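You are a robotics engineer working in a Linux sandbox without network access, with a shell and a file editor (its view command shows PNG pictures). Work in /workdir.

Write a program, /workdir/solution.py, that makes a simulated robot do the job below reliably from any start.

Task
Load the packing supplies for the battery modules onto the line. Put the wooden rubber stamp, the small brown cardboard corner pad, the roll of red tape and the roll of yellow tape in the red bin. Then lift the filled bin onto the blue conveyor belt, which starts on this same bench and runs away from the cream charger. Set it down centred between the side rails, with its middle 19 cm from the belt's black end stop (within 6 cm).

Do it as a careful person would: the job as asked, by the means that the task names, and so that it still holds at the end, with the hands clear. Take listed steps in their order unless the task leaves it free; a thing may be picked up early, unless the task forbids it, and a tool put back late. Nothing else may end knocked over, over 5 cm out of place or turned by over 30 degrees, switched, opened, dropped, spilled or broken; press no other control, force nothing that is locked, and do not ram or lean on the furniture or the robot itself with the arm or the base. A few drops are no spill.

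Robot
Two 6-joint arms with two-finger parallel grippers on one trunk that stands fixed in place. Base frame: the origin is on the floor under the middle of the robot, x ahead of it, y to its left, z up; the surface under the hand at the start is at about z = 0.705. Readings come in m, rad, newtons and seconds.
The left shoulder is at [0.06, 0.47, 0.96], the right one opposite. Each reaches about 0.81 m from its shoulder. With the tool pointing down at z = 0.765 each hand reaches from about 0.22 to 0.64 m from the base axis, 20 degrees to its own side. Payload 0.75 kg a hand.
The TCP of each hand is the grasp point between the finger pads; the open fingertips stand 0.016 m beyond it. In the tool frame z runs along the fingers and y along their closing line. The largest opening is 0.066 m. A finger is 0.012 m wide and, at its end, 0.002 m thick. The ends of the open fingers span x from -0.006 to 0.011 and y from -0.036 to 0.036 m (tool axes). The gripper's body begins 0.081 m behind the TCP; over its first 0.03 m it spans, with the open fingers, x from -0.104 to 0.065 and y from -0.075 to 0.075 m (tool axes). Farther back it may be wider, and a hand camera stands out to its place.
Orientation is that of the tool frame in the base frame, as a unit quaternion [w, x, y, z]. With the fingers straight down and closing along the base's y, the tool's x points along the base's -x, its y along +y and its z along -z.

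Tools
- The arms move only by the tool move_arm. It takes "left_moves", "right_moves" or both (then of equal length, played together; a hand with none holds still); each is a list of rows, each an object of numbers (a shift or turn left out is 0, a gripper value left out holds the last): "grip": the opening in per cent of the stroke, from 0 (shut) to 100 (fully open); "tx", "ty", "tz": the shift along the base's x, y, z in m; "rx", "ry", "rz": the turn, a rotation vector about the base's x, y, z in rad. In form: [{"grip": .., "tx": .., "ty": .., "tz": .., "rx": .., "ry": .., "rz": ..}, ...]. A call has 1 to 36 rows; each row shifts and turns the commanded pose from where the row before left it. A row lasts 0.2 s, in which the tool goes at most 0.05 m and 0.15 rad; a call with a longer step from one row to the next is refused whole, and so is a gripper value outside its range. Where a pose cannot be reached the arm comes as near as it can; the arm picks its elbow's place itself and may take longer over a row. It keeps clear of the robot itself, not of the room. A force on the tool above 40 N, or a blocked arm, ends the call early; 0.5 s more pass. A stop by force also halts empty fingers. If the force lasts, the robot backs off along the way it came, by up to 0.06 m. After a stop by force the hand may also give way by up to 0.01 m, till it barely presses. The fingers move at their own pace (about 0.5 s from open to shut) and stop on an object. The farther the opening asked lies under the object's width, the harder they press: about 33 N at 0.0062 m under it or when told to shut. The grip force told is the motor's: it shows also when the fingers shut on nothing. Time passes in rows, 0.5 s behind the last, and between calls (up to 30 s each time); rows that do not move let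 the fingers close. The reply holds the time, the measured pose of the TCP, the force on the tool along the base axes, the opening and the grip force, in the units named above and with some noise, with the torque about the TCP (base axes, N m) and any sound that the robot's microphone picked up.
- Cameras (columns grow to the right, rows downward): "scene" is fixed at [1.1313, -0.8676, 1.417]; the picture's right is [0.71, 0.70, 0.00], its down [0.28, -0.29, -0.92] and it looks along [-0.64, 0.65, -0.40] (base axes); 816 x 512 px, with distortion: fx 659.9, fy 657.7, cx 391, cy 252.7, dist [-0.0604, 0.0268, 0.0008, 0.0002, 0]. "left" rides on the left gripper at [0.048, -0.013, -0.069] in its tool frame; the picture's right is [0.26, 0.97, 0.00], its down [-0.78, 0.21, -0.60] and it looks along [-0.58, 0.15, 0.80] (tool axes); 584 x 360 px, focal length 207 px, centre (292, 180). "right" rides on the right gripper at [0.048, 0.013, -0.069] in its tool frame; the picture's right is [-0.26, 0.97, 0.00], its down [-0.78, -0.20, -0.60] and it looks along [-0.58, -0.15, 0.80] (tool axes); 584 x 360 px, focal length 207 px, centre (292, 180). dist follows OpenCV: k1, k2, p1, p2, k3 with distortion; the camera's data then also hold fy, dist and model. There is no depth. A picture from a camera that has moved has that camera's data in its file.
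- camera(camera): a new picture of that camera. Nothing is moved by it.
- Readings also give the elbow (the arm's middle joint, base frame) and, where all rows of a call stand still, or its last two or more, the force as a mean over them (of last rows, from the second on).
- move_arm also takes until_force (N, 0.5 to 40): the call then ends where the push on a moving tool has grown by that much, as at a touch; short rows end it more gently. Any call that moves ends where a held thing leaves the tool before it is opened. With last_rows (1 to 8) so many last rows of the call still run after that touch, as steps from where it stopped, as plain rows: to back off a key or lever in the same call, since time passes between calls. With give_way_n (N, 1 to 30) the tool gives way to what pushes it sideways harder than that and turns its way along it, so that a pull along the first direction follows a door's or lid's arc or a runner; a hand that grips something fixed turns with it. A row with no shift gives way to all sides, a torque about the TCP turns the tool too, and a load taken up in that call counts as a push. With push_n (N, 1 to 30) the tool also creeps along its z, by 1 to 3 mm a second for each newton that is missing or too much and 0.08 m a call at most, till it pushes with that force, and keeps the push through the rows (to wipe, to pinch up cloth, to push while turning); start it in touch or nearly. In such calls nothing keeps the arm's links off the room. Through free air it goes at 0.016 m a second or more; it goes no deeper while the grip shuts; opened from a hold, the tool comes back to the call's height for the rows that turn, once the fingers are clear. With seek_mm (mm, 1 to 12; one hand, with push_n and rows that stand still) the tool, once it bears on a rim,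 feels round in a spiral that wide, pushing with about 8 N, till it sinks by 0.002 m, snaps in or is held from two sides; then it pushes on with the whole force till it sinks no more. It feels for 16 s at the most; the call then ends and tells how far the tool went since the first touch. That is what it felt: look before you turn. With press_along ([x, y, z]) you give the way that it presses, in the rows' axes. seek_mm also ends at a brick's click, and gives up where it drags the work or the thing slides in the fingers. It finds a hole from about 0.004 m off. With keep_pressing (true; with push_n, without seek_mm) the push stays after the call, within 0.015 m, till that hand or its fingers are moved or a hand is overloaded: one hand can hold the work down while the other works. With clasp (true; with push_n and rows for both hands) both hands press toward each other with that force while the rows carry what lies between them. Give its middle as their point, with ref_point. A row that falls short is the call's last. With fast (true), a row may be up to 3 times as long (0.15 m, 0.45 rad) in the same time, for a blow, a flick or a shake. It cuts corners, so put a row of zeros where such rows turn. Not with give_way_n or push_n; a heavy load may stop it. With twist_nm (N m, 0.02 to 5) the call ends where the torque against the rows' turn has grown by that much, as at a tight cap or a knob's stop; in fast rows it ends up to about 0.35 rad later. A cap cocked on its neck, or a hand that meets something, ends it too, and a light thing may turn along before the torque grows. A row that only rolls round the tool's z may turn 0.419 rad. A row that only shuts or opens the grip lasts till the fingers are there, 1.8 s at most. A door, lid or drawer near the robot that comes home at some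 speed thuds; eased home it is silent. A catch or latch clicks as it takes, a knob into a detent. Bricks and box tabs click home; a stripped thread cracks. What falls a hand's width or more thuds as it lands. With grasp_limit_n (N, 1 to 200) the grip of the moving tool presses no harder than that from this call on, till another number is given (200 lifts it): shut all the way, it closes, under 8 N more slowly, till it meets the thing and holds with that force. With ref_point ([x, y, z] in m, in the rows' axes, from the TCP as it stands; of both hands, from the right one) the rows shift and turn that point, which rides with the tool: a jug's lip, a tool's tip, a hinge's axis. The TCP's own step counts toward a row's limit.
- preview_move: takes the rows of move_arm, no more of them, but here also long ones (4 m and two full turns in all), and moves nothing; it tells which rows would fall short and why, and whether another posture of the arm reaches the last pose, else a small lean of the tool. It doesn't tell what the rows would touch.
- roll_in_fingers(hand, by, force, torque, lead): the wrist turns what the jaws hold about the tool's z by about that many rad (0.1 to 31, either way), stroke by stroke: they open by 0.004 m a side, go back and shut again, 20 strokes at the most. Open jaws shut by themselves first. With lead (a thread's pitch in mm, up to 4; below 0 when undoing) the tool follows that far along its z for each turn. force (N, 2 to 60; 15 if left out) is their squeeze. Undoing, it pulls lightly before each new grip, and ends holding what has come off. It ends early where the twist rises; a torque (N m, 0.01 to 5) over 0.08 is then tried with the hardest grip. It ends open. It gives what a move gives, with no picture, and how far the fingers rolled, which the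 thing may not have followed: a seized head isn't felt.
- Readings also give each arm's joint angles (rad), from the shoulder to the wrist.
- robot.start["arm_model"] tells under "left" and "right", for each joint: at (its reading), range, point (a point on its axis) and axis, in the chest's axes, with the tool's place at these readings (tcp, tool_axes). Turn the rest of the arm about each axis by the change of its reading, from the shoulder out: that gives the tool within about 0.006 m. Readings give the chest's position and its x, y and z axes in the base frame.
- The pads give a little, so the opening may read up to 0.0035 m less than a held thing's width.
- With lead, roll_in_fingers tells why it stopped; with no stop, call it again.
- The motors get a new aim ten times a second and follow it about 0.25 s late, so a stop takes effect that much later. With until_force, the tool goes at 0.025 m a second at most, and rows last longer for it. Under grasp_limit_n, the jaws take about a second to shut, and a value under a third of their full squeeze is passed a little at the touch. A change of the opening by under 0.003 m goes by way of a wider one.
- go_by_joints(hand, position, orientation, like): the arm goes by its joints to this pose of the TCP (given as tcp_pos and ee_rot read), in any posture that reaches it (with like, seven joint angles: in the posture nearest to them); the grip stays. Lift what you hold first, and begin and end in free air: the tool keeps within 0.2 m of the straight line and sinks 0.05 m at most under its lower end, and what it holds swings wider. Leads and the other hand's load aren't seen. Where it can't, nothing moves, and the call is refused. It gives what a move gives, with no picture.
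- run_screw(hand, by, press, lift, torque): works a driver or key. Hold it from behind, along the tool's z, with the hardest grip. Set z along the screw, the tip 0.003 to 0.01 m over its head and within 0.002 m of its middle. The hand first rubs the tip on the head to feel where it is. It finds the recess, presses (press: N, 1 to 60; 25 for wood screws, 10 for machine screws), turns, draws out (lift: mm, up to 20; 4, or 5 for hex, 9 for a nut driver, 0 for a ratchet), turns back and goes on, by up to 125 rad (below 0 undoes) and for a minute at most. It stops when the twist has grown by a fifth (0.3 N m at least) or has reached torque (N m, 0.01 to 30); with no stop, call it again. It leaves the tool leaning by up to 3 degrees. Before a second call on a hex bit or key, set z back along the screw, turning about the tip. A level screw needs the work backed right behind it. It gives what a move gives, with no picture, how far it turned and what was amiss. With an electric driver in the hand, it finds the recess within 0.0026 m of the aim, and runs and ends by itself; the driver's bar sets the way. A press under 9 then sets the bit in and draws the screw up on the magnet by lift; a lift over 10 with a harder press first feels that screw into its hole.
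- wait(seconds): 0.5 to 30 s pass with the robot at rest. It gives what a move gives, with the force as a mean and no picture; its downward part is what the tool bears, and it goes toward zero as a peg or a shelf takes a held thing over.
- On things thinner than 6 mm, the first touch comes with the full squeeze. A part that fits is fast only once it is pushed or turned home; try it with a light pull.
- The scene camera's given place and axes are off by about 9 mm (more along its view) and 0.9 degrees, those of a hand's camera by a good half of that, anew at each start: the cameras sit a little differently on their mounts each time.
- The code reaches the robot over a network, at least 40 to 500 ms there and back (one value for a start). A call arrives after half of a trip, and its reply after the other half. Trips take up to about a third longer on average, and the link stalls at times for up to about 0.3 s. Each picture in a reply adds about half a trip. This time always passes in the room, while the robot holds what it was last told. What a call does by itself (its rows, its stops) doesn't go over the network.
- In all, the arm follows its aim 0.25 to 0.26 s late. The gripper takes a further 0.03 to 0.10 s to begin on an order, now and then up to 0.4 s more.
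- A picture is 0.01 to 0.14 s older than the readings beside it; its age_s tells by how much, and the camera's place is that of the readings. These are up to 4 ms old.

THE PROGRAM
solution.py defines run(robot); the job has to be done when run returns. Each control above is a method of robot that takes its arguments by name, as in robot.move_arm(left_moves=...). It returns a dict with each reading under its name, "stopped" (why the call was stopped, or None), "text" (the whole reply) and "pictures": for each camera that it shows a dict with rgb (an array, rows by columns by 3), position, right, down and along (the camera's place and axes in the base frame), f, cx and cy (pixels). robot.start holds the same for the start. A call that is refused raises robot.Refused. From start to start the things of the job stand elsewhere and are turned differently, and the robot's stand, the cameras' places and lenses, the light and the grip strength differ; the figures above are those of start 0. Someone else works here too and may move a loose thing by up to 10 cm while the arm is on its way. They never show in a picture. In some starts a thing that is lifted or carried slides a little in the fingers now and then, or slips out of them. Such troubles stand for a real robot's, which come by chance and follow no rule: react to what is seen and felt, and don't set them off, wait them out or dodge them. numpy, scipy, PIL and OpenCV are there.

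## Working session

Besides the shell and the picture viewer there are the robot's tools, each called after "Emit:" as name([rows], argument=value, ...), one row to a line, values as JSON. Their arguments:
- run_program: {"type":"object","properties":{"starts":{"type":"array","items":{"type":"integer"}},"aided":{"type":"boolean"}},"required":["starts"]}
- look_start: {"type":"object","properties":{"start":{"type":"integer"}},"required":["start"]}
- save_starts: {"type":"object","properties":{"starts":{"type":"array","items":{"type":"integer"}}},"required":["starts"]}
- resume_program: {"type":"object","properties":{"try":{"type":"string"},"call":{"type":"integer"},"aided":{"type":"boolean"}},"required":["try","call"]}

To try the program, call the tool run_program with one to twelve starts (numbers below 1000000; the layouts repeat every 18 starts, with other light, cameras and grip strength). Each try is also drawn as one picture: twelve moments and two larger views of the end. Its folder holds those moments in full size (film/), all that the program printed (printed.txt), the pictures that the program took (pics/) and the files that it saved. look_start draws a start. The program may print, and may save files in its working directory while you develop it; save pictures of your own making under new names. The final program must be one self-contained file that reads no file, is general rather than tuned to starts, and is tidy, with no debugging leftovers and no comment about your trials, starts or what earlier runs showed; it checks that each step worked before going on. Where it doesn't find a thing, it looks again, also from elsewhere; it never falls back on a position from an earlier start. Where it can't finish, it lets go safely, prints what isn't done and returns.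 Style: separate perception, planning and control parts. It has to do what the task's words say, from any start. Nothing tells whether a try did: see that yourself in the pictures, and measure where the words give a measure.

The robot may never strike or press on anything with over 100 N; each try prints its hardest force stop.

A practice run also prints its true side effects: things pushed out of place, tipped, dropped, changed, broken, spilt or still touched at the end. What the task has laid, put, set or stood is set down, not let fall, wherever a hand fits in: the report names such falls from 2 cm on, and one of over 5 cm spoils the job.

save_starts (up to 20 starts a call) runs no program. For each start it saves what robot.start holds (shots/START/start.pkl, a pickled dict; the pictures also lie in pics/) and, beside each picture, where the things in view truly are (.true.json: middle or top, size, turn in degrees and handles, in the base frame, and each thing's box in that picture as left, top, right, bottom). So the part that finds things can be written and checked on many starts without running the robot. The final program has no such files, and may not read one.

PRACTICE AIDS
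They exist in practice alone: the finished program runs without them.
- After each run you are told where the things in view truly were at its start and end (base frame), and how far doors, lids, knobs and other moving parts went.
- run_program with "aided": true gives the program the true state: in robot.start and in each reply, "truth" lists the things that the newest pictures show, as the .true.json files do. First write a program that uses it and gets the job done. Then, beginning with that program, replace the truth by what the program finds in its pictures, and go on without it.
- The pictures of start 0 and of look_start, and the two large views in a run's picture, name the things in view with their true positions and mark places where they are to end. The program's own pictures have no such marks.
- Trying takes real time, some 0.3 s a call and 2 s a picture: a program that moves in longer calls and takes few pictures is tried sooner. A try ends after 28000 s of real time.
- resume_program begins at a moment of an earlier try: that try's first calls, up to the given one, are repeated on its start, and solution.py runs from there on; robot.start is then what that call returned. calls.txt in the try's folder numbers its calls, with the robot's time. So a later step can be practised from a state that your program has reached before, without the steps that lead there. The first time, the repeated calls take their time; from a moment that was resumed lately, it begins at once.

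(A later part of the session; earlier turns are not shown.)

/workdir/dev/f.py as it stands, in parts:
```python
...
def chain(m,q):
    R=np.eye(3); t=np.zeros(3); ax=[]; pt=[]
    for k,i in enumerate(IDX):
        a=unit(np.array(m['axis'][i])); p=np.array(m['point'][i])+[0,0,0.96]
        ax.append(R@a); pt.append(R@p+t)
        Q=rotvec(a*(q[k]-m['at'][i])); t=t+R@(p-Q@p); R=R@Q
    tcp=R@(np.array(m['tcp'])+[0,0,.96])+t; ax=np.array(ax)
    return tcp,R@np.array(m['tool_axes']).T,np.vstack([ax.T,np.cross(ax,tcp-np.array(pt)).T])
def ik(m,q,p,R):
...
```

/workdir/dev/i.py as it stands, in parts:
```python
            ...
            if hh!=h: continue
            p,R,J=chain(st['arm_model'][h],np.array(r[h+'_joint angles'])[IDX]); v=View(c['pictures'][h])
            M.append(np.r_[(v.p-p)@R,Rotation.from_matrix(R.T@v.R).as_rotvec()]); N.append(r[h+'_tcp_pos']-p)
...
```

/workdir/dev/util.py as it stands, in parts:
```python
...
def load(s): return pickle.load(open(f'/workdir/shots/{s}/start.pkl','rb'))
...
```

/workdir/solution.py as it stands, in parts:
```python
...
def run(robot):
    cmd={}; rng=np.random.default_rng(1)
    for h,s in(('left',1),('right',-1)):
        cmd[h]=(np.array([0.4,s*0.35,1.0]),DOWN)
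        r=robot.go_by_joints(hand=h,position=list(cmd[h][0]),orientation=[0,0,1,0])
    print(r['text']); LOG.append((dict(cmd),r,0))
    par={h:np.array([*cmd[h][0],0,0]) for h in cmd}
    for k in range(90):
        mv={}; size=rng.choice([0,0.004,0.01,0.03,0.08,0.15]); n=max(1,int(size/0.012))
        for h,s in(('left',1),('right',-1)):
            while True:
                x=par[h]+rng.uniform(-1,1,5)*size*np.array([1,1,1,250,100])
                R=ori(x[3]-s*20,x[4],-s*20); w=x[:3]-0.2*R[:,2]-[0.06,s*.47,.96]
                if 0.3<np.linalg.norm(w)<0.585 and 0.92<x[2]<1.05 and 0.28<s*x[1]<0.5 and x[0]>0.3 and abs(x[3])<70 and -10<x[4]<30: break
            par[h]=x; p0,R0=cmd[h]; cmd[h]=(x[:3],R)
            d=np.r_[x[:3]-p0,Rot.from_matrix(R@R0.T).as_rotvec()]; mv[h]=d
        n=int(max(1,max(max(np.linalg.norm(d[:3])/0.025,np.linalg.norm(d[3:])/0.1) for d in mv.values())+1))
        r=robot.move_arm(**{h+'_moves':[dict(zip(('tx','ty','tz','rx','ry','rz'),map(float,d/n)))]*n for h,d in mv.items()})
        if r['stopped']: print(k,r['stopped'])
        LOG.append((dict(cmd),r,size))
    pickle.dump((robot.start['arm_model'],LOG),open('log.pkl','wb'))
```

```bash
mkdir -p /workdir/dev/parts; cd /workdir/dev/parts; df -h /workdir | tail -1
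cat > a_geometry.py <<'E'
"""Load the packing supplies into the red bin, then set the bin on the conveyor.

The file has six parts: geometry, models, perception, planning, control and the job itself.
Poses are 4 x 4 matrices in the base frame, twists are a rotation vector followed by a shift,
lengths are in metres and angles in radians.
"""
from collections import namedtuple
from functools import lru_cache

import cv2
import numpy as np
from numpy.linalg import inv, norm
from scipy.ndimage import map_coordinates
from scipy.spatial import ConvexHull
from scipy.spatial.transform import Rotation

# ======================================================================================
# Geometry
# ======================================================================================

X, Y, Z = np.eye(3)
DEG = np.pi / 180


def unit(v):
    return v / np.maximum(norm(v, axis=-1, keepdims=True), 1e-12)


def dot(a, b):
    return (a * b).sum(-1)


def wrap(angle):
    return (angle + np.pi) % (2 * np.pi) - np.pi


def combinations(*values):
    """Every combination of the given values, one to a row."""
    return np.stack(np.meshgrid(*values, indexing="ij"), -1).reshape(-1, len(values)).astype(float)


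def steps(radius, step):
    """Evenly spaced values from -radius to radius, zero among them."""
    count = int(radius / step + 1e-6)
    return np.arange(-count, count + 1) * step


def pose(shift=(0, 0, 0), turn=(0, 0, 0)):
    """Poses from positions and rotation vectors."""
    shift, turn = np.broadcast_arrays(np.asarray(shift, float), np.asarray(turn, float))
    out = np.tile(np.eye(4), shift.shape[:-1] + (1, 1))
    out[..., :3, :3] = Rotation.from_rotvec(turn.reshape(-1, 3).copy()).as_matrix().reshape(turn.shape + (3,))
    out[..., :3, 3] = shift
    return out


def level_pose(position, yaw):
    return pose(position, np.multiply.outer(yaw, Z))


def origin(frame):
    return frame[..., :3, 3]


def heading(frame):
    return np.arctan2(frame[..., 1, 0], frame[..., 0, 0])


def transform(frame, points):
    return points @ frame[..., :3, :3].swapaxes(-1, -2) + frame[..., None, :3, 3]


def raised(frame, height):
    return pose(np.multiply.outer(height, Z)) @ frame


def turned_about(point, turn):
    return pose(point, turn) @ pose(-np.asarray(point))


def nudged(frame, twist):
    return pose(twist[3:]) @ turned_about(origin(frame), twist[:3]) @ frame


def twist_between(a, b):
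    return np.r_[Rotation.from_matrix(b[:3, :3] @ a[:3, :3].T).as_rotvec(), origin(b) - origin(a)]


def circle(radius, z, count=32, centre=(0, 0)):
    angle = np.arange(count) * 2 * np.pi / count
    return np.c_[centre[0] + radius * np.cos(angle), centre[1] + radius * np.sin(angle), np.full(count, z)]


def lathe(profile, count=32, centre=(0, 0)):
    return np.vstack([circle(radius, z, count, centre) for radius, z in profile])


def rectangle(xs, ys, z):
    return np.array([(xs[0], ys[0], z), (xs[1], ys[0], z), (xs[1], ys[1], z), (xs[0], ys[1], z)], float)


box = combinations


def along(a, b, step):
    """Points spread over the line from a to b."""
    count = max(1, round(norm(b - a) / step))
    return a + np.outer((np.arange(count) + 0.5) / count, b - a)


def footprint_distance(corners, xy):
    """How far the points xy lie outside the outline of the corners, seen from above."""
    lines = ConvexHull(corners[:, :2]).equations
    return (xy[..., :2] @ lines[:, :2].T + lines[:, 2]).max(-1)


E
cat > b_models.py <<'E'
# ======================================================================================
# Models of the things and of the robot
# ======================================================================================

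BENCH_Z = 0.705
WORK_AREA = (0.2, 0.85), (-0.62, 0.68)
FULL_OPENING = 0.066
FINGER_REACH = 0.016
WRIST_LENGTH = 0.2
FINGERS_DOWN = np.diag([-1.0, 1.0, -1.0, 1.0])

Mark = namedtuple("Mark", "start end face outward cue")
Mark.__doc__ = "A straight colour edge on a face; its cue falls in the outward direction."

Handle = namedtuple("Handle", "points yaws depth opening widths max_lean")
Handle.__doc__ = """Where a thing is gripped: points and tool yaws in the thing's frame, how far behind the
fingertips it is held, the opening to come with, the range of widths that tell a hold, the greatest sideways lean."""


def border(corners, cue, sign=1):
    """Marks round a level polygon; the cue is high inside it, or outside for a negative sign."""
    return [Mark(a, b, Z, sign * np.cross(b - a, Z), cue) for a, b in zip(corners, np.roll(corners, -1, 0))]


class Shape:
    """Convex pieces with the edges that a camera can find on them. The origin lies under the middle.

    The pieces of `body` show against their background by `cue`; those of `bulk` only hide and obstruct.
    `probes` are points that show the cue at any yaw; `symmetry` counts the yaws at which it looks alike.
    """

    def __init__(self, body=(), bulk=(), cue=None, marks=(), step=0.005, probes=None, symmetry=1, handle=None):
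        self.pieces = [*body, *bulk]
        self.cue, self.probes, self.symmetry, self.handle = cue, probes, symmetry, handle
        hulls = [ConvexHull(piece) for piece in self.pieces]
        self.planes = [np.unique(hull.equations.round(7), axis=0) for hull in hulls]
        self.body_count = len(body)
        # Each row of creases and marks holds a point, the tangent there and two more directions.
        self.creases = np.array([row for hull in hulls[:len(body)] for row in self._creases(hull, step)]).reshape(-1, 4, 3)
        dots = [(point, mark) for mark in marks for point in along(np.array(mark.start), np.array(mark.end), step)]
        self.marks = np.array([(p, unit(np.subtract(m.end, m.start)), m.face, m.outward) for p, m in dots]).reshape(-1, 4, 3)
        self.mark_cues = np.array([mark.cue for _, mark in dots], str)
        self.radius = norm(np.vstack([self.creases[:, 0], self.marks[:, 0], X * 0])[:, :2], axis=1).max()
        self.height = max((piece[:, 2].max() for piece in self.pieces), default=0.0)

    @staticmethod
    def _creases(hull, step):
        normals = hull.equations[:, :3]
        for face, (triangle, neighbours) in enumerate(zip(hull.simplices, hull.neighbors)):
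            for corner, other in enumerate(neighbours):
                if other > face and normals[face] @ normals[other] < 0.9999:
                    a, b = hull.points[np.delete(triangle, corner)]
                    yield from ((point, unit(b - a), normals[face], normals[other]) for point in along(a, b, step))

    def skin(self, cell=0.012):
        """Points on the corners and edges of the body, about a cell apart, for tests of clearance."""
        points = np.vstack([*self.pieces[:self.body_count], self.creases[:, 0]])
        return points[np.unique(np.floor(points / cell), axis=0, return_index=True)[1]]


PALLET_HALF, PALLET_HEIGHT = 0.2, 0.066
PALLET_BOARDS = (-0.2, -0.0767), (-0.0617, 0.0617), (0.0767, 0.2)
PALLET = Shape(
    bulk=[box((-PALLET_HALF, PALLET_HALF), (-PALLET_HALF, PALLET_HALF), (0, PALLET_HEIGHT))], step=0.012,
    marks=[mark for xs in PALLET_BOARDS for mark in border(rectangle(xs, (-PALLET_HALF, PALLET_HALF), PALLET_HEIGHT), "board")])

# The conveyor's origin lies under the place where the middle of the bin is to stand.
BELT_HEIGHT, END_STOP_Y, RAIL_X = 0.055, -0.19, 0.118
CONVEYOR = Shape(
    bulk=[box((-0.155, 0.155), (-0.2, 0.6), (0, BELT_HEIGHT)),
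          box((-RAIL_X, RAIL_X), (END_STOP_Y - 0.02, END_STOP_Y), (0, 0.08)),
          box((-RAIL_X - 0.005, -RAIL_X), (-0.215, 0.6), (0, 0.12)),
          box((RAIL_X, RAIL_X + 0.005), (-0.215, 0.6), (0, 0.075)),
          box((-0.165, -RAIL_X), (-0.145, -0.105), (0, 0.16)),
          box((RAIL_X, 0.14), (-0.14, -0.11), (0, 0.16))],
    marks=[Mark((-0.11, -0.17, BELT_HEIGHT), (-0.11, 0.05, BELT_HEIGHT), X, -X, "blue"),
           Mark((-RAIL_X, -0.17, 0.12), (-RAIL_X, 0.05, 0.12), -X, -X, "blue"),
           Mark((0.11, -0.17, BELT_HEIGHT), (0.11, 0.05, BELT_HEIGHT), -X, X, "blue"),
           Mark((RAIL_X, -0.17, 0.075), (RAIL_X, 0.05, 0.075), X, X, "blue"),
           Mark((-0.1, END_STOP_Y, BELT_HEIGHT), (0.1, END_STOP_Y, BELT_HEIGHT), Y, -Y, "blue"),
           Mark((-0.1, END_STOP_Y, 0.08), (0.1, END_STOP_Y, 0.08), -Y, -Y, "blue")], step=0.008)

CHARGER = Shape(
    body=[lathe([(0.053, 0.05), (0.053, 0.068)], centre=(-0.052, y)) for y in (-0.08, 0.08)], cue="dark", step=0.01,
    bulk=[box((-0.125, 0.12), (-0.17, 0.17), (0, 0.05)), box((-0.09, 0.09), (0.17, 0.181), (0, 0.045)),
          lathe([(0.019, 0.05), (0.019, 0.079)], 12, (0.055, 0.105))],
    marks=border(rectangle((0.04, 0.09), (-0.152, 0.03), 0.051), "dark"))

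BIN_X, BIN_Y, BIN_HEIGHT, BIN_FRONT, BIN_WALL = 0.083, 0.138, 0.12, 0.063, 0.004
BIN = Shape(
    body=[box((-BIN_X, BIN_WALL - BIN_X), (-BIN_Y, BIN_Y), (0, BIN_HEIGHT)),
          box((BIN_X - BIN_WALL, BIN_X), (-BIN_Y, BIN_Y), (0, BIN_HEIGHT)),
          box((-BIN_X, BIN_X), (BIN_Y - BIN_WALL, BIN_Y), (0, BIN_HEIGHT)),
          box((-BIN_X, BIN_X), (-BIN_Y, BIN_WALL - BIN_Y), (0, BIN_FRONT)),
          box((-BIN_X, BIN_X), (-BIN_Y, BIN_Y), (0, BIN_WALL))],
    cue="red", step=0.008, probes=lathe([(0.07, 0.01), (0.04, 0.05)], 8))

PAD = Shape(
    body=[box((-0.045, 0.045), (-0.025, 0.025), (0, 0.018))], cue="card", step=0.004, symmetry=2,
    probes=lathe([(0.018, 0.018), (0.008, 0.018)], 6),
    handle=Handle(np.outer((0, -0.02, 0.02), X) + 0.01 * Z, [0], 0.006, FULL_OPENING, (0.042, 0.056), 8 * DEG))

STAMP_PIECES = [box((-0.03, 0.03), (-0.0145, 0.0145), (0.001, 0.017)),
                lathe([(0.007, 0.017), (0.007, 0.04)], 12),
                lathe([(0.008, 0.04), (0.0145, 0.053), (0.0158, 0.062), (0.013, 0.071), (0.006, 0.076)], 16)]
STAMP = Shape(
    body=STAMP_PIECES, cue="wood", step=0.004, symmetry=2, probes=lathe([(0.008, 0.062), (0.008, 0.012)], 6),
    handle=Handle([0.062 * Z], np.arange(6) * 30 * DEG, 0.018, 0.056, (0.018, 0.036), 0))
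STAMP_LYING = Shape(
    body=[transform(pose((-0.032, 0, 0.015), 120 * DEG * unit(X + Y + Z)), piece) for piece in STAMP_PIECES],
    cue="wood", step=0.004, probes=circle(0.004, 0.015, 6),
    handle=Handle([0.014 * Z], [0, np.pi], 0.009, 0.045, (0.008, 0.03), 8 * DEG))


def tape_shape(colour):
    """A roll lying flat. It is pinched by its wall, with one finger in the core."""
    return Shape(
        body=[lathe([(0.031, 0), (0.031, 0.019)])], cue=colour, step=0.006, symmetry=24, probes=circle(0.025, 0.019, 12),
        marks=border(circle(0.019, 0.019), colour, -1),
        handle=Handle(np.outer((-0.0235, 0.0235), Y) + 0.011 * Z, [0], 0.006, 0.036, (0.007, 0.022), 16 * DEG))


@lru_cache(None)
def gripper_shape(sign, opening):
    """The gripper in its tool frame; sign is 1 for the left hand and -1 for the right one."""
    tip = np.vstack([rectangle((-0.0015, 0.0085), (0, 0.0025), FINGER_REACH), rectangle((-0.022, 0.021), (0.005, 0.026), -0.04)])
    root = np.vstack([rectangle((-0.022, 0.024), (0.004, 0.026), -0.035), rectangle((-0.026, 0.028), (0.002, 0.03), -0.081)])
    fingers = [(piece + opening / 2 * Y) * (1, side, 1) for piece in (tip, root) for side in (-1, 1)]
    rail = box((-0.018, 0.022), (-0.074, 0.074), (-0.105, -0.081))
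    wrist = box((-0.03, 0.03), (-0.03, 0.03), (-WRIST_LENGTH - 0.03, -0.105))
    bracket = np.array([(x, y, z) for x, z in ((-0.058, -0.113), (-0.096, -0.097), (-0.106, -0.12), (-0.068, -0.138))
                        for y in (-0.023, 0.023)])
    camera = box((0.044, 0.065), (-0.003 * sign, -0.023 * sign), (-0.09, -0.068))
    return Shape(body=[*fingers, rail, wrist, bracket, camera], step=0.012)


def fingertip_shape():
    """The edges of the open fingers that the hand's own camera sees against the room."""
    marks = []
    for side in (-1, 1):
        near, far, outer, near_root, outer_root = (np.array([
            (-0.0014, 0, FINGER_REACH), (0.0081, 0, FINGER_REACH), (0.0081, 0.0024, FINGER_REACH),
            (-0.022, 0.0058, -0.04), (0.0145, 0.0158, -0.015)]) + FULL_OPENING / 2 * Y) * (1, side, 1)
        marks += [Mark(near, near_root, -side * Y, -X, "dark"), Mark(outer, outer_root, X, side * Y, "dark"),
                  Mark(near, far, -side * Y, Z, "dark")]
    return Shape(marks=marks, step=0.002)


class Thing:
    """Something in the room. It may lie in several ways, each with a shape of its own."""

    def __init__(self, name, *forms, frame=None, loose=True):
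        self.name, self.forms, self.shape, self.frame, self.loose = name, forms, forms[0], frame, loose

    def nudge(self, twist):
        if self.frame is not None:
            self.frame = nudged(self.frame, twist)

    def pieces(self):
        return [transform(self.frame, piece) for piece in self.shape.pieces]

    def depth(self, eye, rays, body_only=False):
        """How far each ray goes from the eye till it meets the thing; pieces round the eye are left out."""
        eye, rays = (eye - origin(self.frame)) @ self.frame[:3, :3], rays @ self.frame[:3, :3]
        depth = np.full(len(rays), np.inf)
        for planes in self.shape.planes[:self.shape.body_count if body_only else None]:
            height, rate = planes[:, :3] @ eye + planes[:, 3], rays @ planes[:, :3].T
            if height.max() > 0:
                crossing = -height / np.where(abs(rate) < 1e-9, 1e-9, rate)
                enter, leave = np.where(rate < 0, crossing, 0).max(1), np.where(rate >= 0, crossing, np.inf).min(1)
                depth = np.where(enter < leave, np.minimum(depth, enter), depth)
        return depth


class Chain:
    """The kinematics of one arm, by its six moving joints."""
    JOINTS = [0, 1, 3, 4, 5, 6]

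    def __init__(self, model, chest):
        self.rest = np.array(model["at"])[self.JOINTS]
        self.axes = unit(np.array(model["axis"])[self.JOINTS])
        self.points = np.array(model["point"])[self.JOINTS] + chest
        self.tool = pose(np.add(model["tcp"], chest), Rotation.from_matrix(np.transpose(model["tool_axes"])).as_rotvec())
        self.shoulder = self.points[1]

    def forward(self, angles):
        """The tool's pose, its Jacobian and the places of the joints."""
        frame, axes, points = np.eye(4), [], []
        for axis, point, link in zip(self.axes, self.points, turned_about(self.points, self.axes * (angles - self.rest)[:, None])):
            axes.append(frame[:3, :3] @ axis)
            points.append(frame[:3, :3] @ point + origin(frame))
            frame = frame @ link
        tool = frame @ self.tool
        return tool, np.hstack([axes, np.cross(axes, origin(tool) - points)]).T, np.array(points)

    def inverse(self, goal, angles):
        """The joint angles next to the given ones that bring the tool to the goal."""
        for _ in range(30):
            tool, jacobian, _ = self.forward(angles)
            change = np.linalg.solve(jacobian.T @ jacobian + 1e-6 * np.eye(6), jacobian.T @ twist_between(tool, goal))
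            angles = angles + change / max(1.0, abs(change).max() / 0.3)
            if abs(change).max() < 1e-3:
                break
        return angles


E
cd /workdir/dev; python - <<'E'
import pickle,numpy as np
for run in (3,9):
    st,L=pickle.load(open(f'../runs/003_start{run}/log.pkl','rb'))
    for h in ('left','right'):
        print([int(np.median(c['pictures'][h]['rgb'][300:340,(20 if h=='left' else 520):(60 if h=='left' else 560)])) for hh,cmd,r,c,s in L if hh==h],[int(np.percentile(c['pictures'][h]['rgb'],90)) for hh,cmd,r,c,s in L if hh==h],[int(np.mean(c['pictures'][h]['rgb'])) for hh,cmd,r,c,s in L if hh==h])
E
```

```text
/dev/vda        252G  1.7G   80G   3% /
[20, 25, 24, 26, 21, 20, 21, 15, 17, 24, 23, 21, 18, 130, 122] [163, 166, 162, 178, 155, 158, 171, 170, 157, 188, 157, 165, 167, 170, 160] [83, 87, 82, 86, 64, 71, 86, 72, 69, 95, 78, 85, 84, 90, 86]
[22, 21, 25, 22, 29, 42, 19, 17, 20, 22, 23, 25, 19, 21, 23, 21, 126, 21, 26, 20] [168, 169, 178, 169, 179, 177, 166, 175, 171, 165, 169, 182, 156, 162, 160, 148, 148, 169, 181, 176] [95, 93, 93, 83, 90, 85, 86, 87, 93, 93, 79, 98, 87, 94, 90, 81, 82, 96, 98, 91]
[16, 16, 20, 15, 22, 29, 21, 19, 25, 16, 18, 16, 25, 24, 180] [225, 214, 243, 218, 254, 248, 255, 224, 225, 236, 233, 224, 230, 224, 244] [118, 112, 120, 101, 120, 121, 134, 107, 102, 129, 123, 116, 113, 107, 120]
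[19, 21, 21, 20, 17, 16, 21, 24, 18, 18, 13, 23, 22, 24, 30, 28, 167, 23, 19, 21] [199, 216, 235, 229, 220, 224, 226, 221, 225, 203, 197, 219, 218, 215, 199, 187, 201, 226, 232, 231] [108, 124, 132, 115, 116, 110, 122, 114, 124, 119, 95, 122, 120, 122, 103, 94, 102, 134, 130, 126]
```

```bash
cd /workdir/dev; ls -la parts; wc -l parts/*; tail -5 parts/b_models.py
```

```text
total 24
drwxr-xr-x 2 agent agent  4096 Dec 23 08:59 .
drwxr-xr-x 3 agent agent  4096 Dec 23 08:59 ..
-rw-r--r-- 1 agent agent  3421 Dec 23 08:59 a_geometry.py
-rw-r--r-- 1 agent agent 11594 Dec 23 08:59 b_models.py
  116 parts/a_geometry.py
  206 parts/b_models.py
  322 total
            if abs(change).max() < 1e-3:
                break
        return angles
```

```bash
cd /workdir/dev/parts
python - <<'E'
s=open('b_models.py').read()
s=s.replace('''Mark((-0.1, END_STOP_Y, 0.08), (0.1, END_STOP_Y, 0.08), -Y, -Y, "blue")], step=0.008)''','''Mark((-0.1, END_STOP_Y, 0.08), (0.1, END_STOP_Y, 0.08), -Y, -Y, "blue")],
    cue="blue", step=0.008, probes=box((-0.05, 0, 0.05), (-0.1, -0.05, 0), [BELT_HEIGHT]))''')
s=s.replace('''    marks=border(rectangle((0.04, 0.09), (-0.152, 0.03), 0.051), "dark"))''','''    marks=border(rectangle((0.04, 0.09), (-0.152, 0.03), 0.051), "dark"), probes=circle(0.049, 0.062, 12, (-0.052, 0.08)))''')
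s=s.replace('''        self.name, self.forms, self.shape, self.frame, self.loose = name, forms, forms[0], frame, loose
''','''        self.name, self.forms, self.shape, self.frame, self.loose = name, forms, forms[0], frame, loose
        self.missing = frame is None
        self.seen = False
''')
open('b_models.py','w').write(s)
E
cat > c_perception.py <<'E'
# ======================================================================================
# Perception
# ======================================================================================

def ramp(value, low, high):
    return np.clip((value - low) / (high - low), 0, 1)


def likeness(*differences):
    return 1 - np.minimum(1, np.sqrt(sum(difference ** 2 for difference in differences)))


# Cues run from 0 to 1. They are drawn from log(red / green), log(green / blue) and log(green / white).
CUES = {
    "red": lambda r, y, g: ramp(r - 0.5 * np.maximum(y, 0), 0.05, 0.6),
    "yellow": lambda r, y, g: ramp(y - np.maximum(r, 0), 0.05, 0.5),
    "blue": lambda r, y, g: ramp(-y, 0.05, 0.4),
    "card": lambda r, y, g: likeness((r - 0.21) / 0.2, (y - 0.21) / 0.2, np.maximum(0, g + 0.35) / 0.45),
    "wood": lambda r, y, g: likeness((r - 0.27) / 0.27, (y - 0.34) / 0.32),
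    "board": lambda r, y, g: 0.7 * ramp(g + r, -0.9, 0.1) + 0.3 * likeness((r - 0.08) / 0.11, (y - 0.09) / 0.11),
    "dark": lambda r, y, g: ramp(-g - np.maximum(0, np.maximum(r, -y)), 0.35, 1.35),
}

Edges = namedtuple("Edges", "points pixels normals gains cues")
Edges.__doc__ = "Outline points, their pixels and outward normals, the normal pixel shift for a shift of the point, their cues."


def subset(edges, index):
    return Edges(*(field[index] for field in edges))


def log_colour(rgb):
    return np.log(cv2.GaussianBlur(rgb.astype(np.float32), (0, 0), 0.8) + 10)


def white_of(pictures):
    """The log colour of the bright neutral surfaces in one camera's pictures."""
    colours = np.vstack([log_colour(picture["rgb"])[::3, ::3].reshape(-1, 3) for picture in pictures])
    colours = colours[colours[:, 1] > np.percentile(colours[:, 1], 90) - 0.5]
    tints, cast = colours - colours[:, 1:2], np.zeros(3)
    for tolerance in (0.2, 0.08, 0.05):
        neutral = abs(tints - cast).max(1) < tolerance
        cast = np.median(tints[neutral], axis=0)
    return cast + np.percentile(colours[neutral, 1], 70)


def stated_frame(picture):
    axes = np.transpose([picture["right"], picture["down"], picture["along"]])
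    return pose(picture["position"], Rotation.from_matrix(axes).as_rotvec())


class View:
    """One picture, seen through the present estimate of its camera's pose."""

    def __init__(self, picture, camera):
        self.camera = camera
        self.size = np.array(picture["rgb"].shape[1::-1])
        self.matrix = np.array([[picture["f"], 0, picture["cx"]], [0, picture.get("fy", picture["f"]), picture["cy"]], [0, 0, 1.0]])
        self.distortion = np.array(picture.get("dist", np.zeros(5)), float)
        logs = log_colour(picture["rgb"]) - camera.white
        red, green, blue = np.moveaxis(logs, -1, 0)
        self.colour = np.exp([red, green, blue])
        self.cues = np.array([cue(red - green, green - blue, green) for cue in CUES.values()], np.float32)

    @property
    def eye(self):
        return origin(self.camera.frame)

    def project(self, points):
        """Pixels of the points; those behind the camera land far outside the picture."""
        x, y, z = np.moveaxis((points - self.eye) @ self.camera.frame[:3, :3], -1, 0)
        x, y = np.where(z > 0.01, x, 10) / np.maximum(z, 0.01), y / np.maximum(z, 0.01)
        if self.distortion.any():
            k1, k2, p1, p2, k3 = self.distortion
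            r2 = np.minimum(x * x + y * y, 1)
            scale = 1 + r2 * (k1 + r2 * (k2 + r2 * k3))
            x, y = x * scale + 2 * p1 * x * y + p2 * (r2 + 2 * x * x), y * scale + p1 * (r2 + 2 * y * y) + 2 * p2 * x * y
        return np.stack([x, y], -1) * self.matrix.diagonal()[:2] + self.matrix[:2, 2] - 0.5

    def rays(self, pixels):
        plane = cv2.undistortPoints((pixels + 0.5).reshape(-1, 1, 2), self.matrix, self.distortion).reshape(-1, 2)
        return unit(np.c_[plane, np.ones(len(plane))]) @ self.camera.frame[:3, :3].T

    def holds(self, pixels, margin=1):
        u, v = pixels[..., 0], pixels[..., 1]
        return (u > margin) & (v > margin) & (u < self.size[0] - 1 - margin) & (v < self.size[1] - 1 - margin)

    def cue_at(self, cues, pixels):
        index = np.clip(pixels + 0.5, 0, self.size - 1).astype(int)
        return self.cues[cues, index[..., 1], index[..., 0]]

    def unhidden(self, points, things):
        rays, distance = unit(points - self.eye), norm(points - self.eye, axis=1)
        return np.all([thing.depth(self.eye, rays) > distance - 0.004 for thing in things] + [distance > 0], axis=0)

    def outline(self, thing, others=(), whole=False):
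        """The thing's edges in the picture, and the share that they make of all that face the camera."""
        shape, eye = thing.shape, (self.eye - origin(thing.frame)) @ thing.frame[:3, :3]
        facing = dot((eye - shape.creases[:, 0])[:, None], shape.creases[:, 2:])
        creases = shape.creases[facing[:, 0] * facing[:, 1] < 0]
        shown = dot(eye - shape.marks[:, 0], shape.marks[:, 2]) > 0
        rows = np.vstack([creases, shape.marks[shown]])
        painted = np.arange(len(rows)) >= len(creases)
        cues = np.array([list(CUES).index(cue) for cue in [shape.cue] * len(creases) + list(shape.mark_cues[shown])], int)
        across = unit(np.cross(rows[:, 0] - eye, rows[:, 1]))
        across *= np.sign(dot(across, rows[:, 3] + rows[:, 2] * ~painted[:, None]))[:, None]
        points = transform(thing.frame, rows[:, 0])
        tangents, across = rows[:, 1] @ thing.frame[:3, :3].T, across @ thing.frame[:3, :3].T

        rays, aside = unit(points - self.eye), across * 2.5 / self.matrix[0, 0]
        keep = self.unhidden(points, [thing]) & (painted | np.isinf(thing.depth(self.eye, unit(rays + aside), True)))
        total = max(1, keep.sum())
        pixels = self.project(points)
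        keep &= whole | self.holds(pixels, 3)
        distance = norm(points - self.eye, axis=1)
        for other in others:
            if other is not thing and keep.any():
                inner, outer = (other.depth(self.eye, unit(rays + side * aside)) for side in (-1.2, 1.2))
                keep &= self.unhidden(points, [other]) & (np.minimum(inner, outer) > distance - 0.015)
                if other.shape.cue == shape.cue:
                    keep &= painted | np.isinf(outer)

        normals = unit(self.project(points + 1e-4 * tangents) - pixels)[:, ::-1] * (1, -1)
        gains = dot(self.project(points + 1e-4 * across) - pixels, normals)[:, None] / 1e-4
        return subset(Edges(points, pixels, normals * np.sign(gains), across * abs(gains), cues), keep), keep.sum() / total

    def contrast(self, edges, moves, slack=0.0):
        """For each move of the edges, how well the cues fall across them, give or take slack metres."""
        if not len(edges.points):
            return np.zeros(len(moves))
        edges = subset(edges, slice(None, None, 1 + len(edges.points) // 120))
        pixels = self.project(transform(moves, edges.points))
        aside = edges.normals * np.clip(slack * norm(edges.gains, axis=1, keepdims=True), 2.0, 12.0)
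        fall = self.cue_at(edges.cues, pixels - aside) - self.cue_at(edges.cues, pixels + aside)
        return (np.clip(fall / 0.45, -0.4, 1) * self.holds(pixels, 3)).mean(-1)

    def match(self, edges, reach):
        """How far along its normal each edge point finds its colour edge, and whether it finds one."""
        offsets = np.arange(-reach - 2, reach + 2.01, 0.5)
        lines = edges.pixels[:, None] + offsets[:, None] * edges.normals[:, None]
        where, inside = [lines[..., 1], lines[..., 0]], self.holds(lines)
        cue = map_coordinates(self.cues, [edges.cues[:, None] + 0 * offsets, *where], order=1, mode="nearest")
        fall = (cue[:, :-6] - cue[:, 6:]) * inside[:, :-6] * inside[:, 6:]
        offsets = offsets[3:-3]
        best = np.argmax(np.minimum(fall, 0.5) * np.exp(-0.5 * (offsets / reach) ** 2) + 0.2 * fall, axis=1)
        found = (fall[np.arange(len(best)), best] > 0.12) & (best > 0) & (best < len(offsets) - 1)
        colour = np.array([map_coordinates(channel, where, order=1, mode="nearest") for channel in self.colour])
        steepness = ((colour[..., 2:-4] - colour[..., 4:-2]) ** 2).sum(0) * (abs(offsets - offsets[best, None]) <= 1.5)
        return dot(steepness, offsets) / np.maximum(steepness.sum(1), 1e-12), found

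    def evidence(self, thing, others):
        """The share of the thing's outline that is in sight, and the share of that which the picture bears out."""
        edges, shown = self.outline(thing, others)
        return (shown, self.match(edges, 3)[1].mean()) if len(edges.points) >= 8 else (0.0, 0.0)


class Estimator:
    """An error-state Kalman filter over blocks of six corrections each. A block takes its correction by nudge()."""

    def __init__(self, blocks):
        self.slots = {block: slice(6 * i, 6 * i + 6) for i, block in enumerate(blocks)}
        self.covariance = np.diag(np.concatenate(list(blocks.values())) ** 2)
        self.pending = np.zeros(len(self.covariance))

    def fade(self, block, keep, sigma):
        """Keep a share of what is known about the block, and add new uncertainty."""
        slot = self.slots[block]
        self.covariance[slot] *= keep
        self.covariance[:, slot] *= keep
        self.covariance[slot, slot] += np.diag(np.square(sigma))
        self.pending[slot] *= keep

    def shift(self, change):
        self.pending += change
        for block, slot in self.slots.items():
            block.nudge(change[slot])

    def spread(self, jacobians):
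        """A matrix over all blocks from the matrices of some."""
        full = np.zeros((len(next(iter(jacobians.values()))), len(self.pending)))
        for block, jacobian in jacobians.items():
            if block in self.slots:
                full[:, self.slots[block]] = jacobian
        return full

    def uncertainty(self, camera):
        jacobian = self.spread(camera.jacobians())
        return np.sqrt(np.diag(jacobian @ self.covariance @ jacobian.T))

    def explain(self, camera, twist):
        """Make the likeliest change that moves the camera by the twist."""
        jacobian = self.spread(camera.jacobians())
        self.shift(self.covariance @ jacobian.T @ np.linalg.solve(jacobian @ self.covariance @ jacobian.T, twist))

    def fit(self, view, things, others, reaches, commit=True):
        """Draw the camera and the things onto the picture's edges, searching ever fewer pixels away."""
        prior = information = inv(self.covariance)
        for reach in reaches:
            rows, offsets, weights = [], [], []
            by_camera = self.spread(view.camera.jacobians())
            for thing in things:
                edges = view.outline(thing, others)[0]
                if len(edges.points) >= 8:
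                    offset, found = view.match(edges, reach)
                    edges = subset(edges, found)
                    own, camera = (np.hstack([np.cross(edges.points - pivot, edges.gains), edges.gains])
                                   for pivot in (origin(thing.frame), view.eye))
                    rows.append(self.spread({thing: own}) - camera @ by_camera)
                    offsets.append(offset[found])
                    weights.append(np.full(found.sum(), min(1.0, 30 / len(found))))
            if not rows:
                break
            rows, offsets, weights = np.vstack(rows), np.concatenate(offsets), np.concatenate(weights)
            change = np.zeros(len(self.pending))
            for _ in range(5):
                trust = weights / (1 + ((offsets - rows @ change) / (0.4 * reach)) ** 2) ** 2
                information = rows.T @ (rows * trust[:, None]) + prior
                change = np.linalg.solve(information, rows.T @ (trust * offsets) - prior @ self.pending)
            self.shift(change)
        if commit:
            self.covariance = inv((information + information.T) / 2)
            self.pending[:] = 0


def sigmas(tilt, yaw, across, height):
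    """Uncertainties of a twist, from degrees and millimetres."""
    return np.array([tilt * DEG, tilt * DEG, yaw * DEG, across / 1000, across / 1000, height / 1000])


class FixedCamera:
    def __init__(self, frame, white):
        self.frame, self.white = frame, white

    def nudge(self, twist):
        self.frame = nudged(self.frame, twist)

    def jacobians(self):
        return {self: np.eye(6)}


class JointError:
    """What the true joint angles have more than their readings."""

    def __init__(self):
        self.angles = np.zeros(6)

    def nudge(self, change):
        self.angles = self.angles + change


class Hand:
    """Where a gripper and its camera truly are, and what the gripper holds."""
    BIAS_SIGMA = np.array([1.2, 1.2, 1.2, 3.5, 3.5, 3.5]) * DEG
    DRIFT_SIGMA = np.array([0.3, 0.35, 0.35, 0.6, 0.6, 0.6]) * DEG

    def __init__(self, side, start):
        self.side, self.sign = side, 1 if side == "left" else -1
        self.chain = Chain(start["arm_model"][side], start["chest position"])
        self.bias, self.drift = JointError(), JointError()
        self.white = self.held = self.hold = None
        self._solved = None, None
        self.read(start)
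        self.angles_at_look = self.angles
        self.mount = inv(self.tool) @ stated_frame(start["pictures"][side])

    def read(self, reading):
        self.angles = np.array(reading[self.side + "_joint angles"])[Chain.JOINTS]
        self.opening = reading[self.side + "_width"]

    @property
    def error(self):
        return self.bias.angles + self.drift.angles

    def _kinematics(self):
        angles = self.angles + self.error
        if not np.array_equal(angles, self._solved[0]):
            self._solved = angles, self.chain.forward(angles)
        return self._solved[1]

    @property
    def tool(self):
        return self._kinematics()[0]

    @property
    def frame(self):
        return self.tool @ self.mount

    def jacobians(self):
        jacobian = self._kinematics()[1].copy()
        jacobian[3:] += np.cross(jacobian[:3].T, origin(self.frame) - origin(self.tool)).T
        return {self.bias: jacobian, self.drift: jacobian}

    def parts(self):
        """The gripper and the arm, as things that may stand in a camera's way."""
        shoulder, elbow, _, wrist = self._kinematics()[2][1:5]
        block = box(*[(-0.04, 0.04)] * 3)
        links = Shape(bulk=[np.vstack([a + block, b + block]) for a, b in ((shoulder, elbow), (elbow, wrist))])
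        return [Thing("gripper", gripper_shape(self.sign, round(self.opening, 3)), frame=self.tool), Thing("arm", links, frame=np.eye(4))]

    def calibrate(self, pictures):
        """Find the camera's colour cast, and its place on the gripper from the open fingers in its pictures."""
        self.white = white_of(pictures)
        camera = FixedCamera(self.mount, self.white)
        view = View(dict(pictures[0], rgb=np.max([picture["rgb"] for picture in pictures], axis=0)), camera)
        fingers = Thing("fingertips", fingertip_shape(), frame=np.eye(4))
        estimator = Estimator({camera: sigmas(0.3, 0.3, 4, 4)})
        shifts = combinations(*[steps(0.0135, 0.0015)] * 3)
        best = shifts[np.argmax(view.contrast(view.outline(fingers)[0], pose(-shifts), 0.001))]
        estimator.shift(np.r_[0, 0, 0, best])
        estimator.fit(view, [fingers], [], (6, 4, 3, 2))
        self.mount = camera.frame


class World:
    """All that is known about the room, kept up to date from pictures."""
    NEWLY_FOUND = sigmas(0.1, 10, 50, 1)
    SET_DOWN = sigmas(0.5, 8, 8, 1)
    IN_HAND = sigmas(5, 3, 6, 8)

    def __init__(self, start):
        self.hands = {side: Hand(side, start) for side in ("left", "right")}
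        picture = start["pictures"]["scene"]
        self.scene = FixedCamera(stated_frame(picture), white_of([picture]))
        self.pallet = Thing("pallet", PALLET, loose=False)
        self.conveyor = Thing("conveyor", CONVEYOR, loose=False)
        self.charger = Thing("charger", CHARGER, loose=False)
        self.bin = Thing("red bin", BIN)
        self.supplies = [Thing("rubber stamp", STAMP, STAMP_LYING), Thing("corner pad", PAD),
                         Thing("red tape", tape_shape("red")), Thing("yellow tape", tape_shape("yellow"))]
        self.things = [self.pallet, self.bin, self.conveyor, self.charger, *self.supplies]
        blocks = {self.scene: sigmas(0.9, 0.9, 12, 12), **{thing: self.NEWLY_FOUND for thing in self.things}}
        for hand in self.hands.values():
            blocks.update({hand.bias: hand.BIAS_SIGMA, hand.drift: hand.DRIFT_SIGMA})
        self.estimator = Estimator(blocks)

    # ---- What is where

    def placed(self, *leave_out):
        return [thing for thing in self.things if thing.frame is not None and thing not in leave_out]

    def is_in_bin(self, thing):
        if thing.frame is None or thing is self.bin:
            return False
        x, y, z = origin(inv(self.bin.frame) @ thing.frame)
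        return abs(x) < BIN_X and abs(y) < BIN_Y and -0.01 < z < BIN_FRONT

    def riding_on(self, thing):
        """The thing and all that goes where it goes."""
        return [thing] + [item for item in self.supplies if thing is self.bin and thing.frame is not None and self.is_in_bin(item)]

    def floor_at(self, xy, thing):
        """The height at which the thing would rest with its middle at each xy."""
        floor = np.full(np.shape(xy)[:-1], BENCH_Z)
        for other in self.placed(*self.riding_on(thing)):
            if not other.loose or (thing in self.supplies and not other.missing and other.shape not in (STAMP, STAMP_LYING)):
                piece = other.pieces()[-1 if other is self.bin else other.shape.body_count * (other is self.charger)]
                floor = np.where(footprint_distance(piece, xy) < 0, np.maximum(floor, piece[:, 2].max()), floor)
        return floor if thing.loose else np.full_like(floor, BENCH_Z)

    def move(self, thing, frame):
        riders = self.riding_on(thing)[1:]
        for rider in riders:
            rider.frame = frame @ inv(thing.frame) @ rider.frame
        thing.frame = frame

    def read(self, reading):
        for hand in self.hands.values():
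            hand.read(reading)
            if hand.held:
                self.move(hand.held, hand.tool @ hand.hold)

    def take(self, hand, thing, hold):
        hand.held, hand.hold = thing, hold

    def let_go(self, hand):
        """The held thing comes to rest on what lies under it."""
        thing, hand.held = hand.held, None
        position = origin(thing.frame)
        self.move(thing, level_pose((*position[:2], self.floor_at(position[:2], thing)), heading(thing.frame)))
        for rider in self.riding_on(thing):
            self.estimator.fade(rider, 0, self.SET_DOWN)

    # ---- Pictures

    def digest(self, picture, camera, focus=None):
        """Bring the camera and the things into line with a picture; the focus is searched for with more care."""
        view = View(picture, camera)
        carried = [rider for hand in self.hands.values() if hand.held for rider in self.riding_on(hand.held)]
        self._age(camera)
        landmarks = [thing for thing in self.placed(focus, *carried, *self.supplies) if not thing.missing]
        if landmarks and camera is not self.scene:
            self._aim(view, landmarks)
        self.estimator.fit(view, landmarks, self._screens(), (9, 6, 4), commit=False)
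        for thing in self.things:
            thing.seen = thing is focus if thing in carried else self._track(view, thing, thing is focus)
            if thing.seen and thing not in landmarks and thing not in self.supplies:
                self.estimator.fit(view, [t for t in self.things if t is thing or t in landmarks], self._screens(), (9, 6), commit=False)
        self.estimator.fit(view, [thing for thing in self.things if thing.seen], self._screens(), (5, 3, 2, 2))
        return view

    def digest_carried_bin(self, picture, hand):
        """Measure how the bin hangs in the hand; tell whether it is there."""
        contents = {item: inv(self.bin.frame) @ item.frame for item in self.riding_on(self.bin)[1:]}
        self.estimator.fade(self.bin, 0, self.IN_HAND)
        view = self.digest(picture, self.scene, self.bin)
        for item, place in contents.items():
            item.frame = self.bin.frame @ place
        hand.hold = inv(hand.tool) @ self.bin.frame
        return view.evidence(self.bin, self._screens())[1] > 0.55

    def _screens(self):
        return [thing for thing in self.placed() if not thing.missing] + self._robot

    def _age(self, camera):
        """Let what is known grow a little stale, and the hand's error change with its posture."""
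        self._robot = [part for hand in self.hands.values() for part in hand.parts()]
        for thing in self.placed():
            self.estimator.fade(thing, 1, sigmas(0.02, 0.7, 1.2, 0.1) if thing.loose else sigmas(0.005, 0.03, 0.2, 0.02))
        if camera is not self.scene:
            keep = np.exp(-norm(camera.angles - camera.angles_at_look) - 0.02)
            self.estimator.fade(camera.drift, keep, np.sqrt(1 - keep ** 2) * camera.DRIFT_SIGMA)
            camera.drift.angles, camera.angles_at_look = keep * camera.drift.angles, camera.angles

    def _aim(self, view, landmarks):
        """While the camera's direction is poorly known, try out turns of it."""
        span = 3 * self.estimator.uncertainty(view.camera)[:3].max()
        if span > 3.5 * DEG:
            turns = combinations(*[steps(min(span, 9 * DEG), DEG)] * 3)
            moves = turned_about(view.eye, -turns)
            outlines = [view.outline(thing, self._screens())[0] for thing in landmarks]
            score = sum(view.contrast(edges, moves, 0.006) * np.sqrt(len(edges.points)) for edges in outlines)
            self.estimator.explain(view.camera, np.r_[turns[np.argmax(score - norm(turns, axis=1))], 0, 0, 0])

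    def _track(self, view, thing, wanted):
        """Find the thing near its last place, else anywhere in the picture; tell whether it is seen."""
        shown = 0.0
        if thing.frame is not None:
            shown, agreed = view.evidence(thing, self._screens())
            if not thing.missing and not wanted and (shown < 0.4 or agreed > 0.5):
                return shown > 0.1 and agreed > 0.5
            trial = self._search(view, thing, thing.shape, thing.frame, 0.024, 24 * DEG if thing.loose else 0, self._screens())[1]
            in_sight, agreed = view.evidence(trial, self._screens_for(thing))
            if in_sight > (0.5 if thing.missing else 0.15) and agreed > 0.6:
                twist = twist_between(thing.frame, trial.frame)
                self.estimator.fade(thing, 1, abs(twist) / 2)
                self.estimator.shift(self.estimator.spread({thing: twist[None]})[0])
                thing.missing = False
                return True
        trial = self._detect(view, thing)
        if trial:
            thing.shape, thing.missing = trial.shape, False
            self.move(thing, trial.frame)
            self.estimator.fade(thing, 0, self.NEWLY_FOUND)
        elif shown > 0.5 and thing.loose:
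            thing.missing = True
        return bool(trial)

    def _screens_for(self, thing):
        return [other for other in self._screens() if other is not thing]

    def _detect(self, view, thing):
        """The best place for the thing in the whole picture, if any is good enough."""
        screens, best, best_score = self._screens_for(thing), None, 0.4
        for shape in thing.forms:
            radius = 0.028 if thing in self.supplies else 0.09
            for seed in self._seeds(view, thing, shape, radius, screens):
                spread = np.pi / shape.symmetry if thing.loose else 10 * DEG
                score, trial = self._search(view, thing, shape, pose(seed), radius, spread)
                if score > best_score:
                    shown, agreed = view.evidence(trial, screens)
                    if shown > 0.5 and agreed > 0.7 and shown * agreed > (0.72 if thing is self.conveyor else 0.45):
                        best, best_score = trial, score
        return best

    def _seeds(self, view, thing, shape, spacing, screens):
        """Places, a spacing apart, where the picture has the colour that the shape would have there."""
        cell = 1.4 * spacing if shape.probes is None else 0.008
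        xy = combinations(*(np.arange(*limits, cell) for limits in WORK_AREA))
        places = np.c_[xy, self.floor_at(xy, thing)]
        if shape.probes is None:
            return places
        pixels = view.project(places[:, None] + shape.probes)
        score = (view.cue_at(list(CUES).index(shape.cue), pixels) * view.holds(pixels)).mean(1)
        places = places[np.argsort(-score)[:(score > 0.4).sum()]]
        places, seeds = places[view.unhidden(places + shape.height * Z, screens)], []
        while len(places) and len(seeds) < 60:
            seeds.append(places[0])
            places = places[norm(places - places[0], axis=1) > spacing]
        return seeds

    def _search(self, view, thing, shape, frame, radius, spread, screens=()):
        """Slide and turn the shape on its floor, in ever finer steps, to where its outline fits best."""
        cell = min(radius / 6, 0.01)
        screens = [other for other in screens if other is not thing]
        for _ in range(3):
            shifts = combinations(steps(radius, cell), steps(radius, cell), [0])
            shifts = shifts[norm(shifts, axis=1) < radius * 1.05]
            angle = 1.4 * cell / shape.radius
            best = -np.inf, frame
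            for yaw in sorted(steps(spread + angle / 2, angle), key=abs) if shape.symmetry < 24 else [0]:
                turned = turned_about(origin(frame), yaw * Z) @ frame
                edges = view.outline(Thing(thing.name, shape, frame=turned), screens, whole=not screens)[0]
                scores = view.contrast(edges, pose(shifts), 0.7 * cell) - 0.3 * norm(shifts, axis=1)
                if scores.max() > best[0]:
                    best = scores.max(), pose(shifts[scores.argmax()]) @ turned
            frame, radius, spread, cell = best[1], 1.2 * cell, 0.7 * angle, cell / 2.5
            if best[0] < 0.25:
                break
        return best[0], Thing(thing.name, shape, frame=frame)


E
cd ..; cat > build.py <<'E'
import glob,sys
src=''.join(open(f).read() for f in sorted(glob.glob('/workdir/dev/parts/[a-z]_*.py'))).rstrip()+'\n'
open('/workdir/dev/core.py','w').write(src)
if len(sys.argv)>1:
    open('/workdir/solution.py','w').write(src+''.join('\n\n'+open('/workdir/dev/'+a).read() for a in sys.argv[1:] if a!='clean'))
E
cat > tools.py <<'E'
import pickle, json, time, sys, numpy as np, cv2
import core
from core import *
np.set_printoptions(suppress=True,precision=1,linewidth=180)
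def load(s): return pickle.load(open(f'/workdir/shots/{s}/start.pkl','rb'))
def parse(T,out=None):
    out={} if out is None else out
    tapes=[]
    for t in T:
        n=t['name']
        if 'loading' in n: out['conveyor']=pose((*t['top'][:2],BENCH_Z)); out['charger']=pose((t['top'][0],t['top'][1]-0.92,BENCH_Z))
        if 'centre' not in t or 'size' not in t: continue
        F=level_pose(np.r_[t['centre'][:2],t['foot_top_z'][0]],np.radians(t['yaw']-(90 if 'pallet' in n else 0)))
        k='pallet' if 'pallet' in n else 'red bin' if 'bin' in n else 'rubber stamp' if 'stamp' in n else 'corner pad' if 'pad' in n else ('yellow tape' if F[2,3]>0.75 else 'red tape') if 'tape' in n else None
        if k: out[k]=F
    return out
def layout(s):
    out={}
    for c in('scene','left','right'): parse(json.load(open(f'/workdir/shots/{s%18}/pics/000_{c}.true.json'))['things'],out)
    if 'pallet' not in out: out['pallet']=pose((out['yellow tape'][0,3]+0.06,out['yellow tape'][1,3]+0.17,BENCH_Z))
    if 'conveyor' not in out: out['conveyor']=pose((0.515,0.47,BENCH_Z)); out['charger']=pose((0.515,-0.45,BENCH_Z))
    return out
def errors(w,L,only=False):
    o=[]
    for t in w.things:
        if only and not t.seen: continue
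        if t.frame is None or t.name not in L: o.append(t.name.split()[-1][:3]+' --'); continue
        e=twist_between(L[t.name],t.frame); k=t.shape.symmetry; y=wrap(e[2]*k)/k/DEG*(k<24)
        o.append('%s%s(%.0f,%.0f,%.0f;%.0f)'%(t.name.split()[0][:3] if 'tape' in t.name else t.name.split()[-1][:3],'?' if t.missing else '*' if t.seen else '',*(e[3:]*1e3),y))
    return ' '.join(o)
def draw(w,pic,cam,scale=1.5,robot=False):
    v=View(pic,cam); im=cv2.resize(pic['rgb'],None,fx=scale,fy=scale,interpolation=cv2.INTER_CUBIC)
    for t in w.placed()+(w._robot if robot else []):
        e=v.outline(t,w._screens())[0] if t.shape.cue or len(t.shape.marks) else None
        if e is None:
            P=transform(t.frame,t.shape.creases[:,0]); q=v.project(P); q=q[v.holds(q)]; ok=np.ones(len(q),int)*2
        elif len(e.points): q=e.pixels; ok=v.match(e,3)[1]
        else: continue
        for p,o in zip(q,ok): cv2.circle(im,tuple(np.round(((p+.5)*scale-.5)*8).astype(int)),9,[(255,0,255),(0,255,0),(0,200,255)][int(o)],-1,shift=3)
    return im
def sheet(ims,cols,name='/workdir/dev/z.png'):
    h,w=max(i.shape[0] for i in ims),max(i.shape[1] for i in ims); ims=[np.pad(i,((0,h-i.shape[0]),(0,w-i.shape[1]),(0,0))) for i in ims]
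    ims+=[0*ims[0]]*(-len(ims)%cols); cv2.imwrite(name,np.vstack([np.hstack(ims[i:i+cols]) for i in range(0,len(ims),cols)])[...,::-1])
E
cat > t1.py <<'E'
from tools import *
for s in map(int,sys.argv[1:]):
    st=load(s); L=layout(s); w=World(st); t0=time.time()
    for h in w.hands.values(): h.calibrate([st['pictures'][h.side]])
    for n,c in(('scene',w.scene),*w.hands.items()):
        w.digest(st['pictures'][n],c); print(s,n[0],'%.1fs'%(time.time()-t0),errors(w,L)); t0=time.time()
E
python build.py; export OMP_NUM_THREADS=1; python t1.py 0 1 2 3
```

```text
0 s 9.2s pal -- bin*(-12,21,-66;1) con -- cha -- sta*(-10,11,-66;-2) pad*(-136,89,-0;83) tap -- yel*(-10,15,-66;0)
0 l 2.6s pal -- bin*(5,29,-66;0) con -- cha -- sta*(-5,-14,-48;-2) pad*(-44,40,-0;-88) tap -- yel?(4,22,-66;0)
0 r 1.4s pal -- bin*(4,26,-66;0) con -- cha -- sta*(-7,6,-48;-10) pad*(-47,39,-0;-88) red*(-18,16,-0;0) yel*(4,13,-66;0)
1 s 6.7s pal -- bin -- con*(9,-11,-0;0) cha -- sta*(-148,-61,-66;3) pad*(-337,48,-0;-49) tap -- yel*(-126,-63,-66;-0)
1 l 4.8s pal -- bin*(40,5,-66;1) con*(9,-4,-0;0) cha -- sta(-150,-53,-66;3) pad?(-340,56,-0;-50) red*(-1,-3,-0;0) yel?(-129,-56,-66;-0)
1 r 3.6s pal*(10,-6,0;1) bin(45,1,-66;1) con(10,-9,-0;0) cha -- sta*(9,-8,-0;0) pad*(16,-9,-0;-2) red*(9,-10,-0;0) yel*(11,-7,-0;0)
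2 s 5.3s pal -- bin -- con*(-24,-22,0;0) cha*(-15,-13,-0;0) sta*(-99,-96,-66;126) pad*(247,315,-0;-6) tap -- yel*(-184,-91,-66;0)
2 l 4.7s pal -- bin -- con*(-18,-19,0;0) cha(-13,-9,-0;0) sta*(15,-63,-66;-1) pad*(-12,-27,-0;2) red*(-20,-10,19;0) yel?(-181,-87,-66;0)
2 r 2.9s pal -- bin -- con(-21,-23,0;0) cha*(-16,-15,-0;0) sta*(-9,-5,-66;-2) pad*(-15,-29,-0;2) red*(-21,-11,19;-0) yel*(16,-7,-66;-0)
3 s 6.0s pal -- bin -- con*(6,13,0;-0) cha*(5,12,0;-1) sta*(-108,4,-66;14) pad*(4,12,-0;1) tap -- yel*(-93,5,-66;-0)
3 l 5.6s pal -- bin -- con*(-5,10,0;-0) cha(-1,8,0;-0) sta*(13,1,-47;1) pad(-4,9,-0;1) tap -- yel?(-101,0,-66;-0)
3 r 2.1s pal -- bin -- con(-6,2,0;0) cha*(-2,-1,-0;-0) sta*(15,-5,-47;0) pad*(-4,-7,-0;0) red*(-4,-2,-0;0) yel*(35,-9,-66;-0)
```

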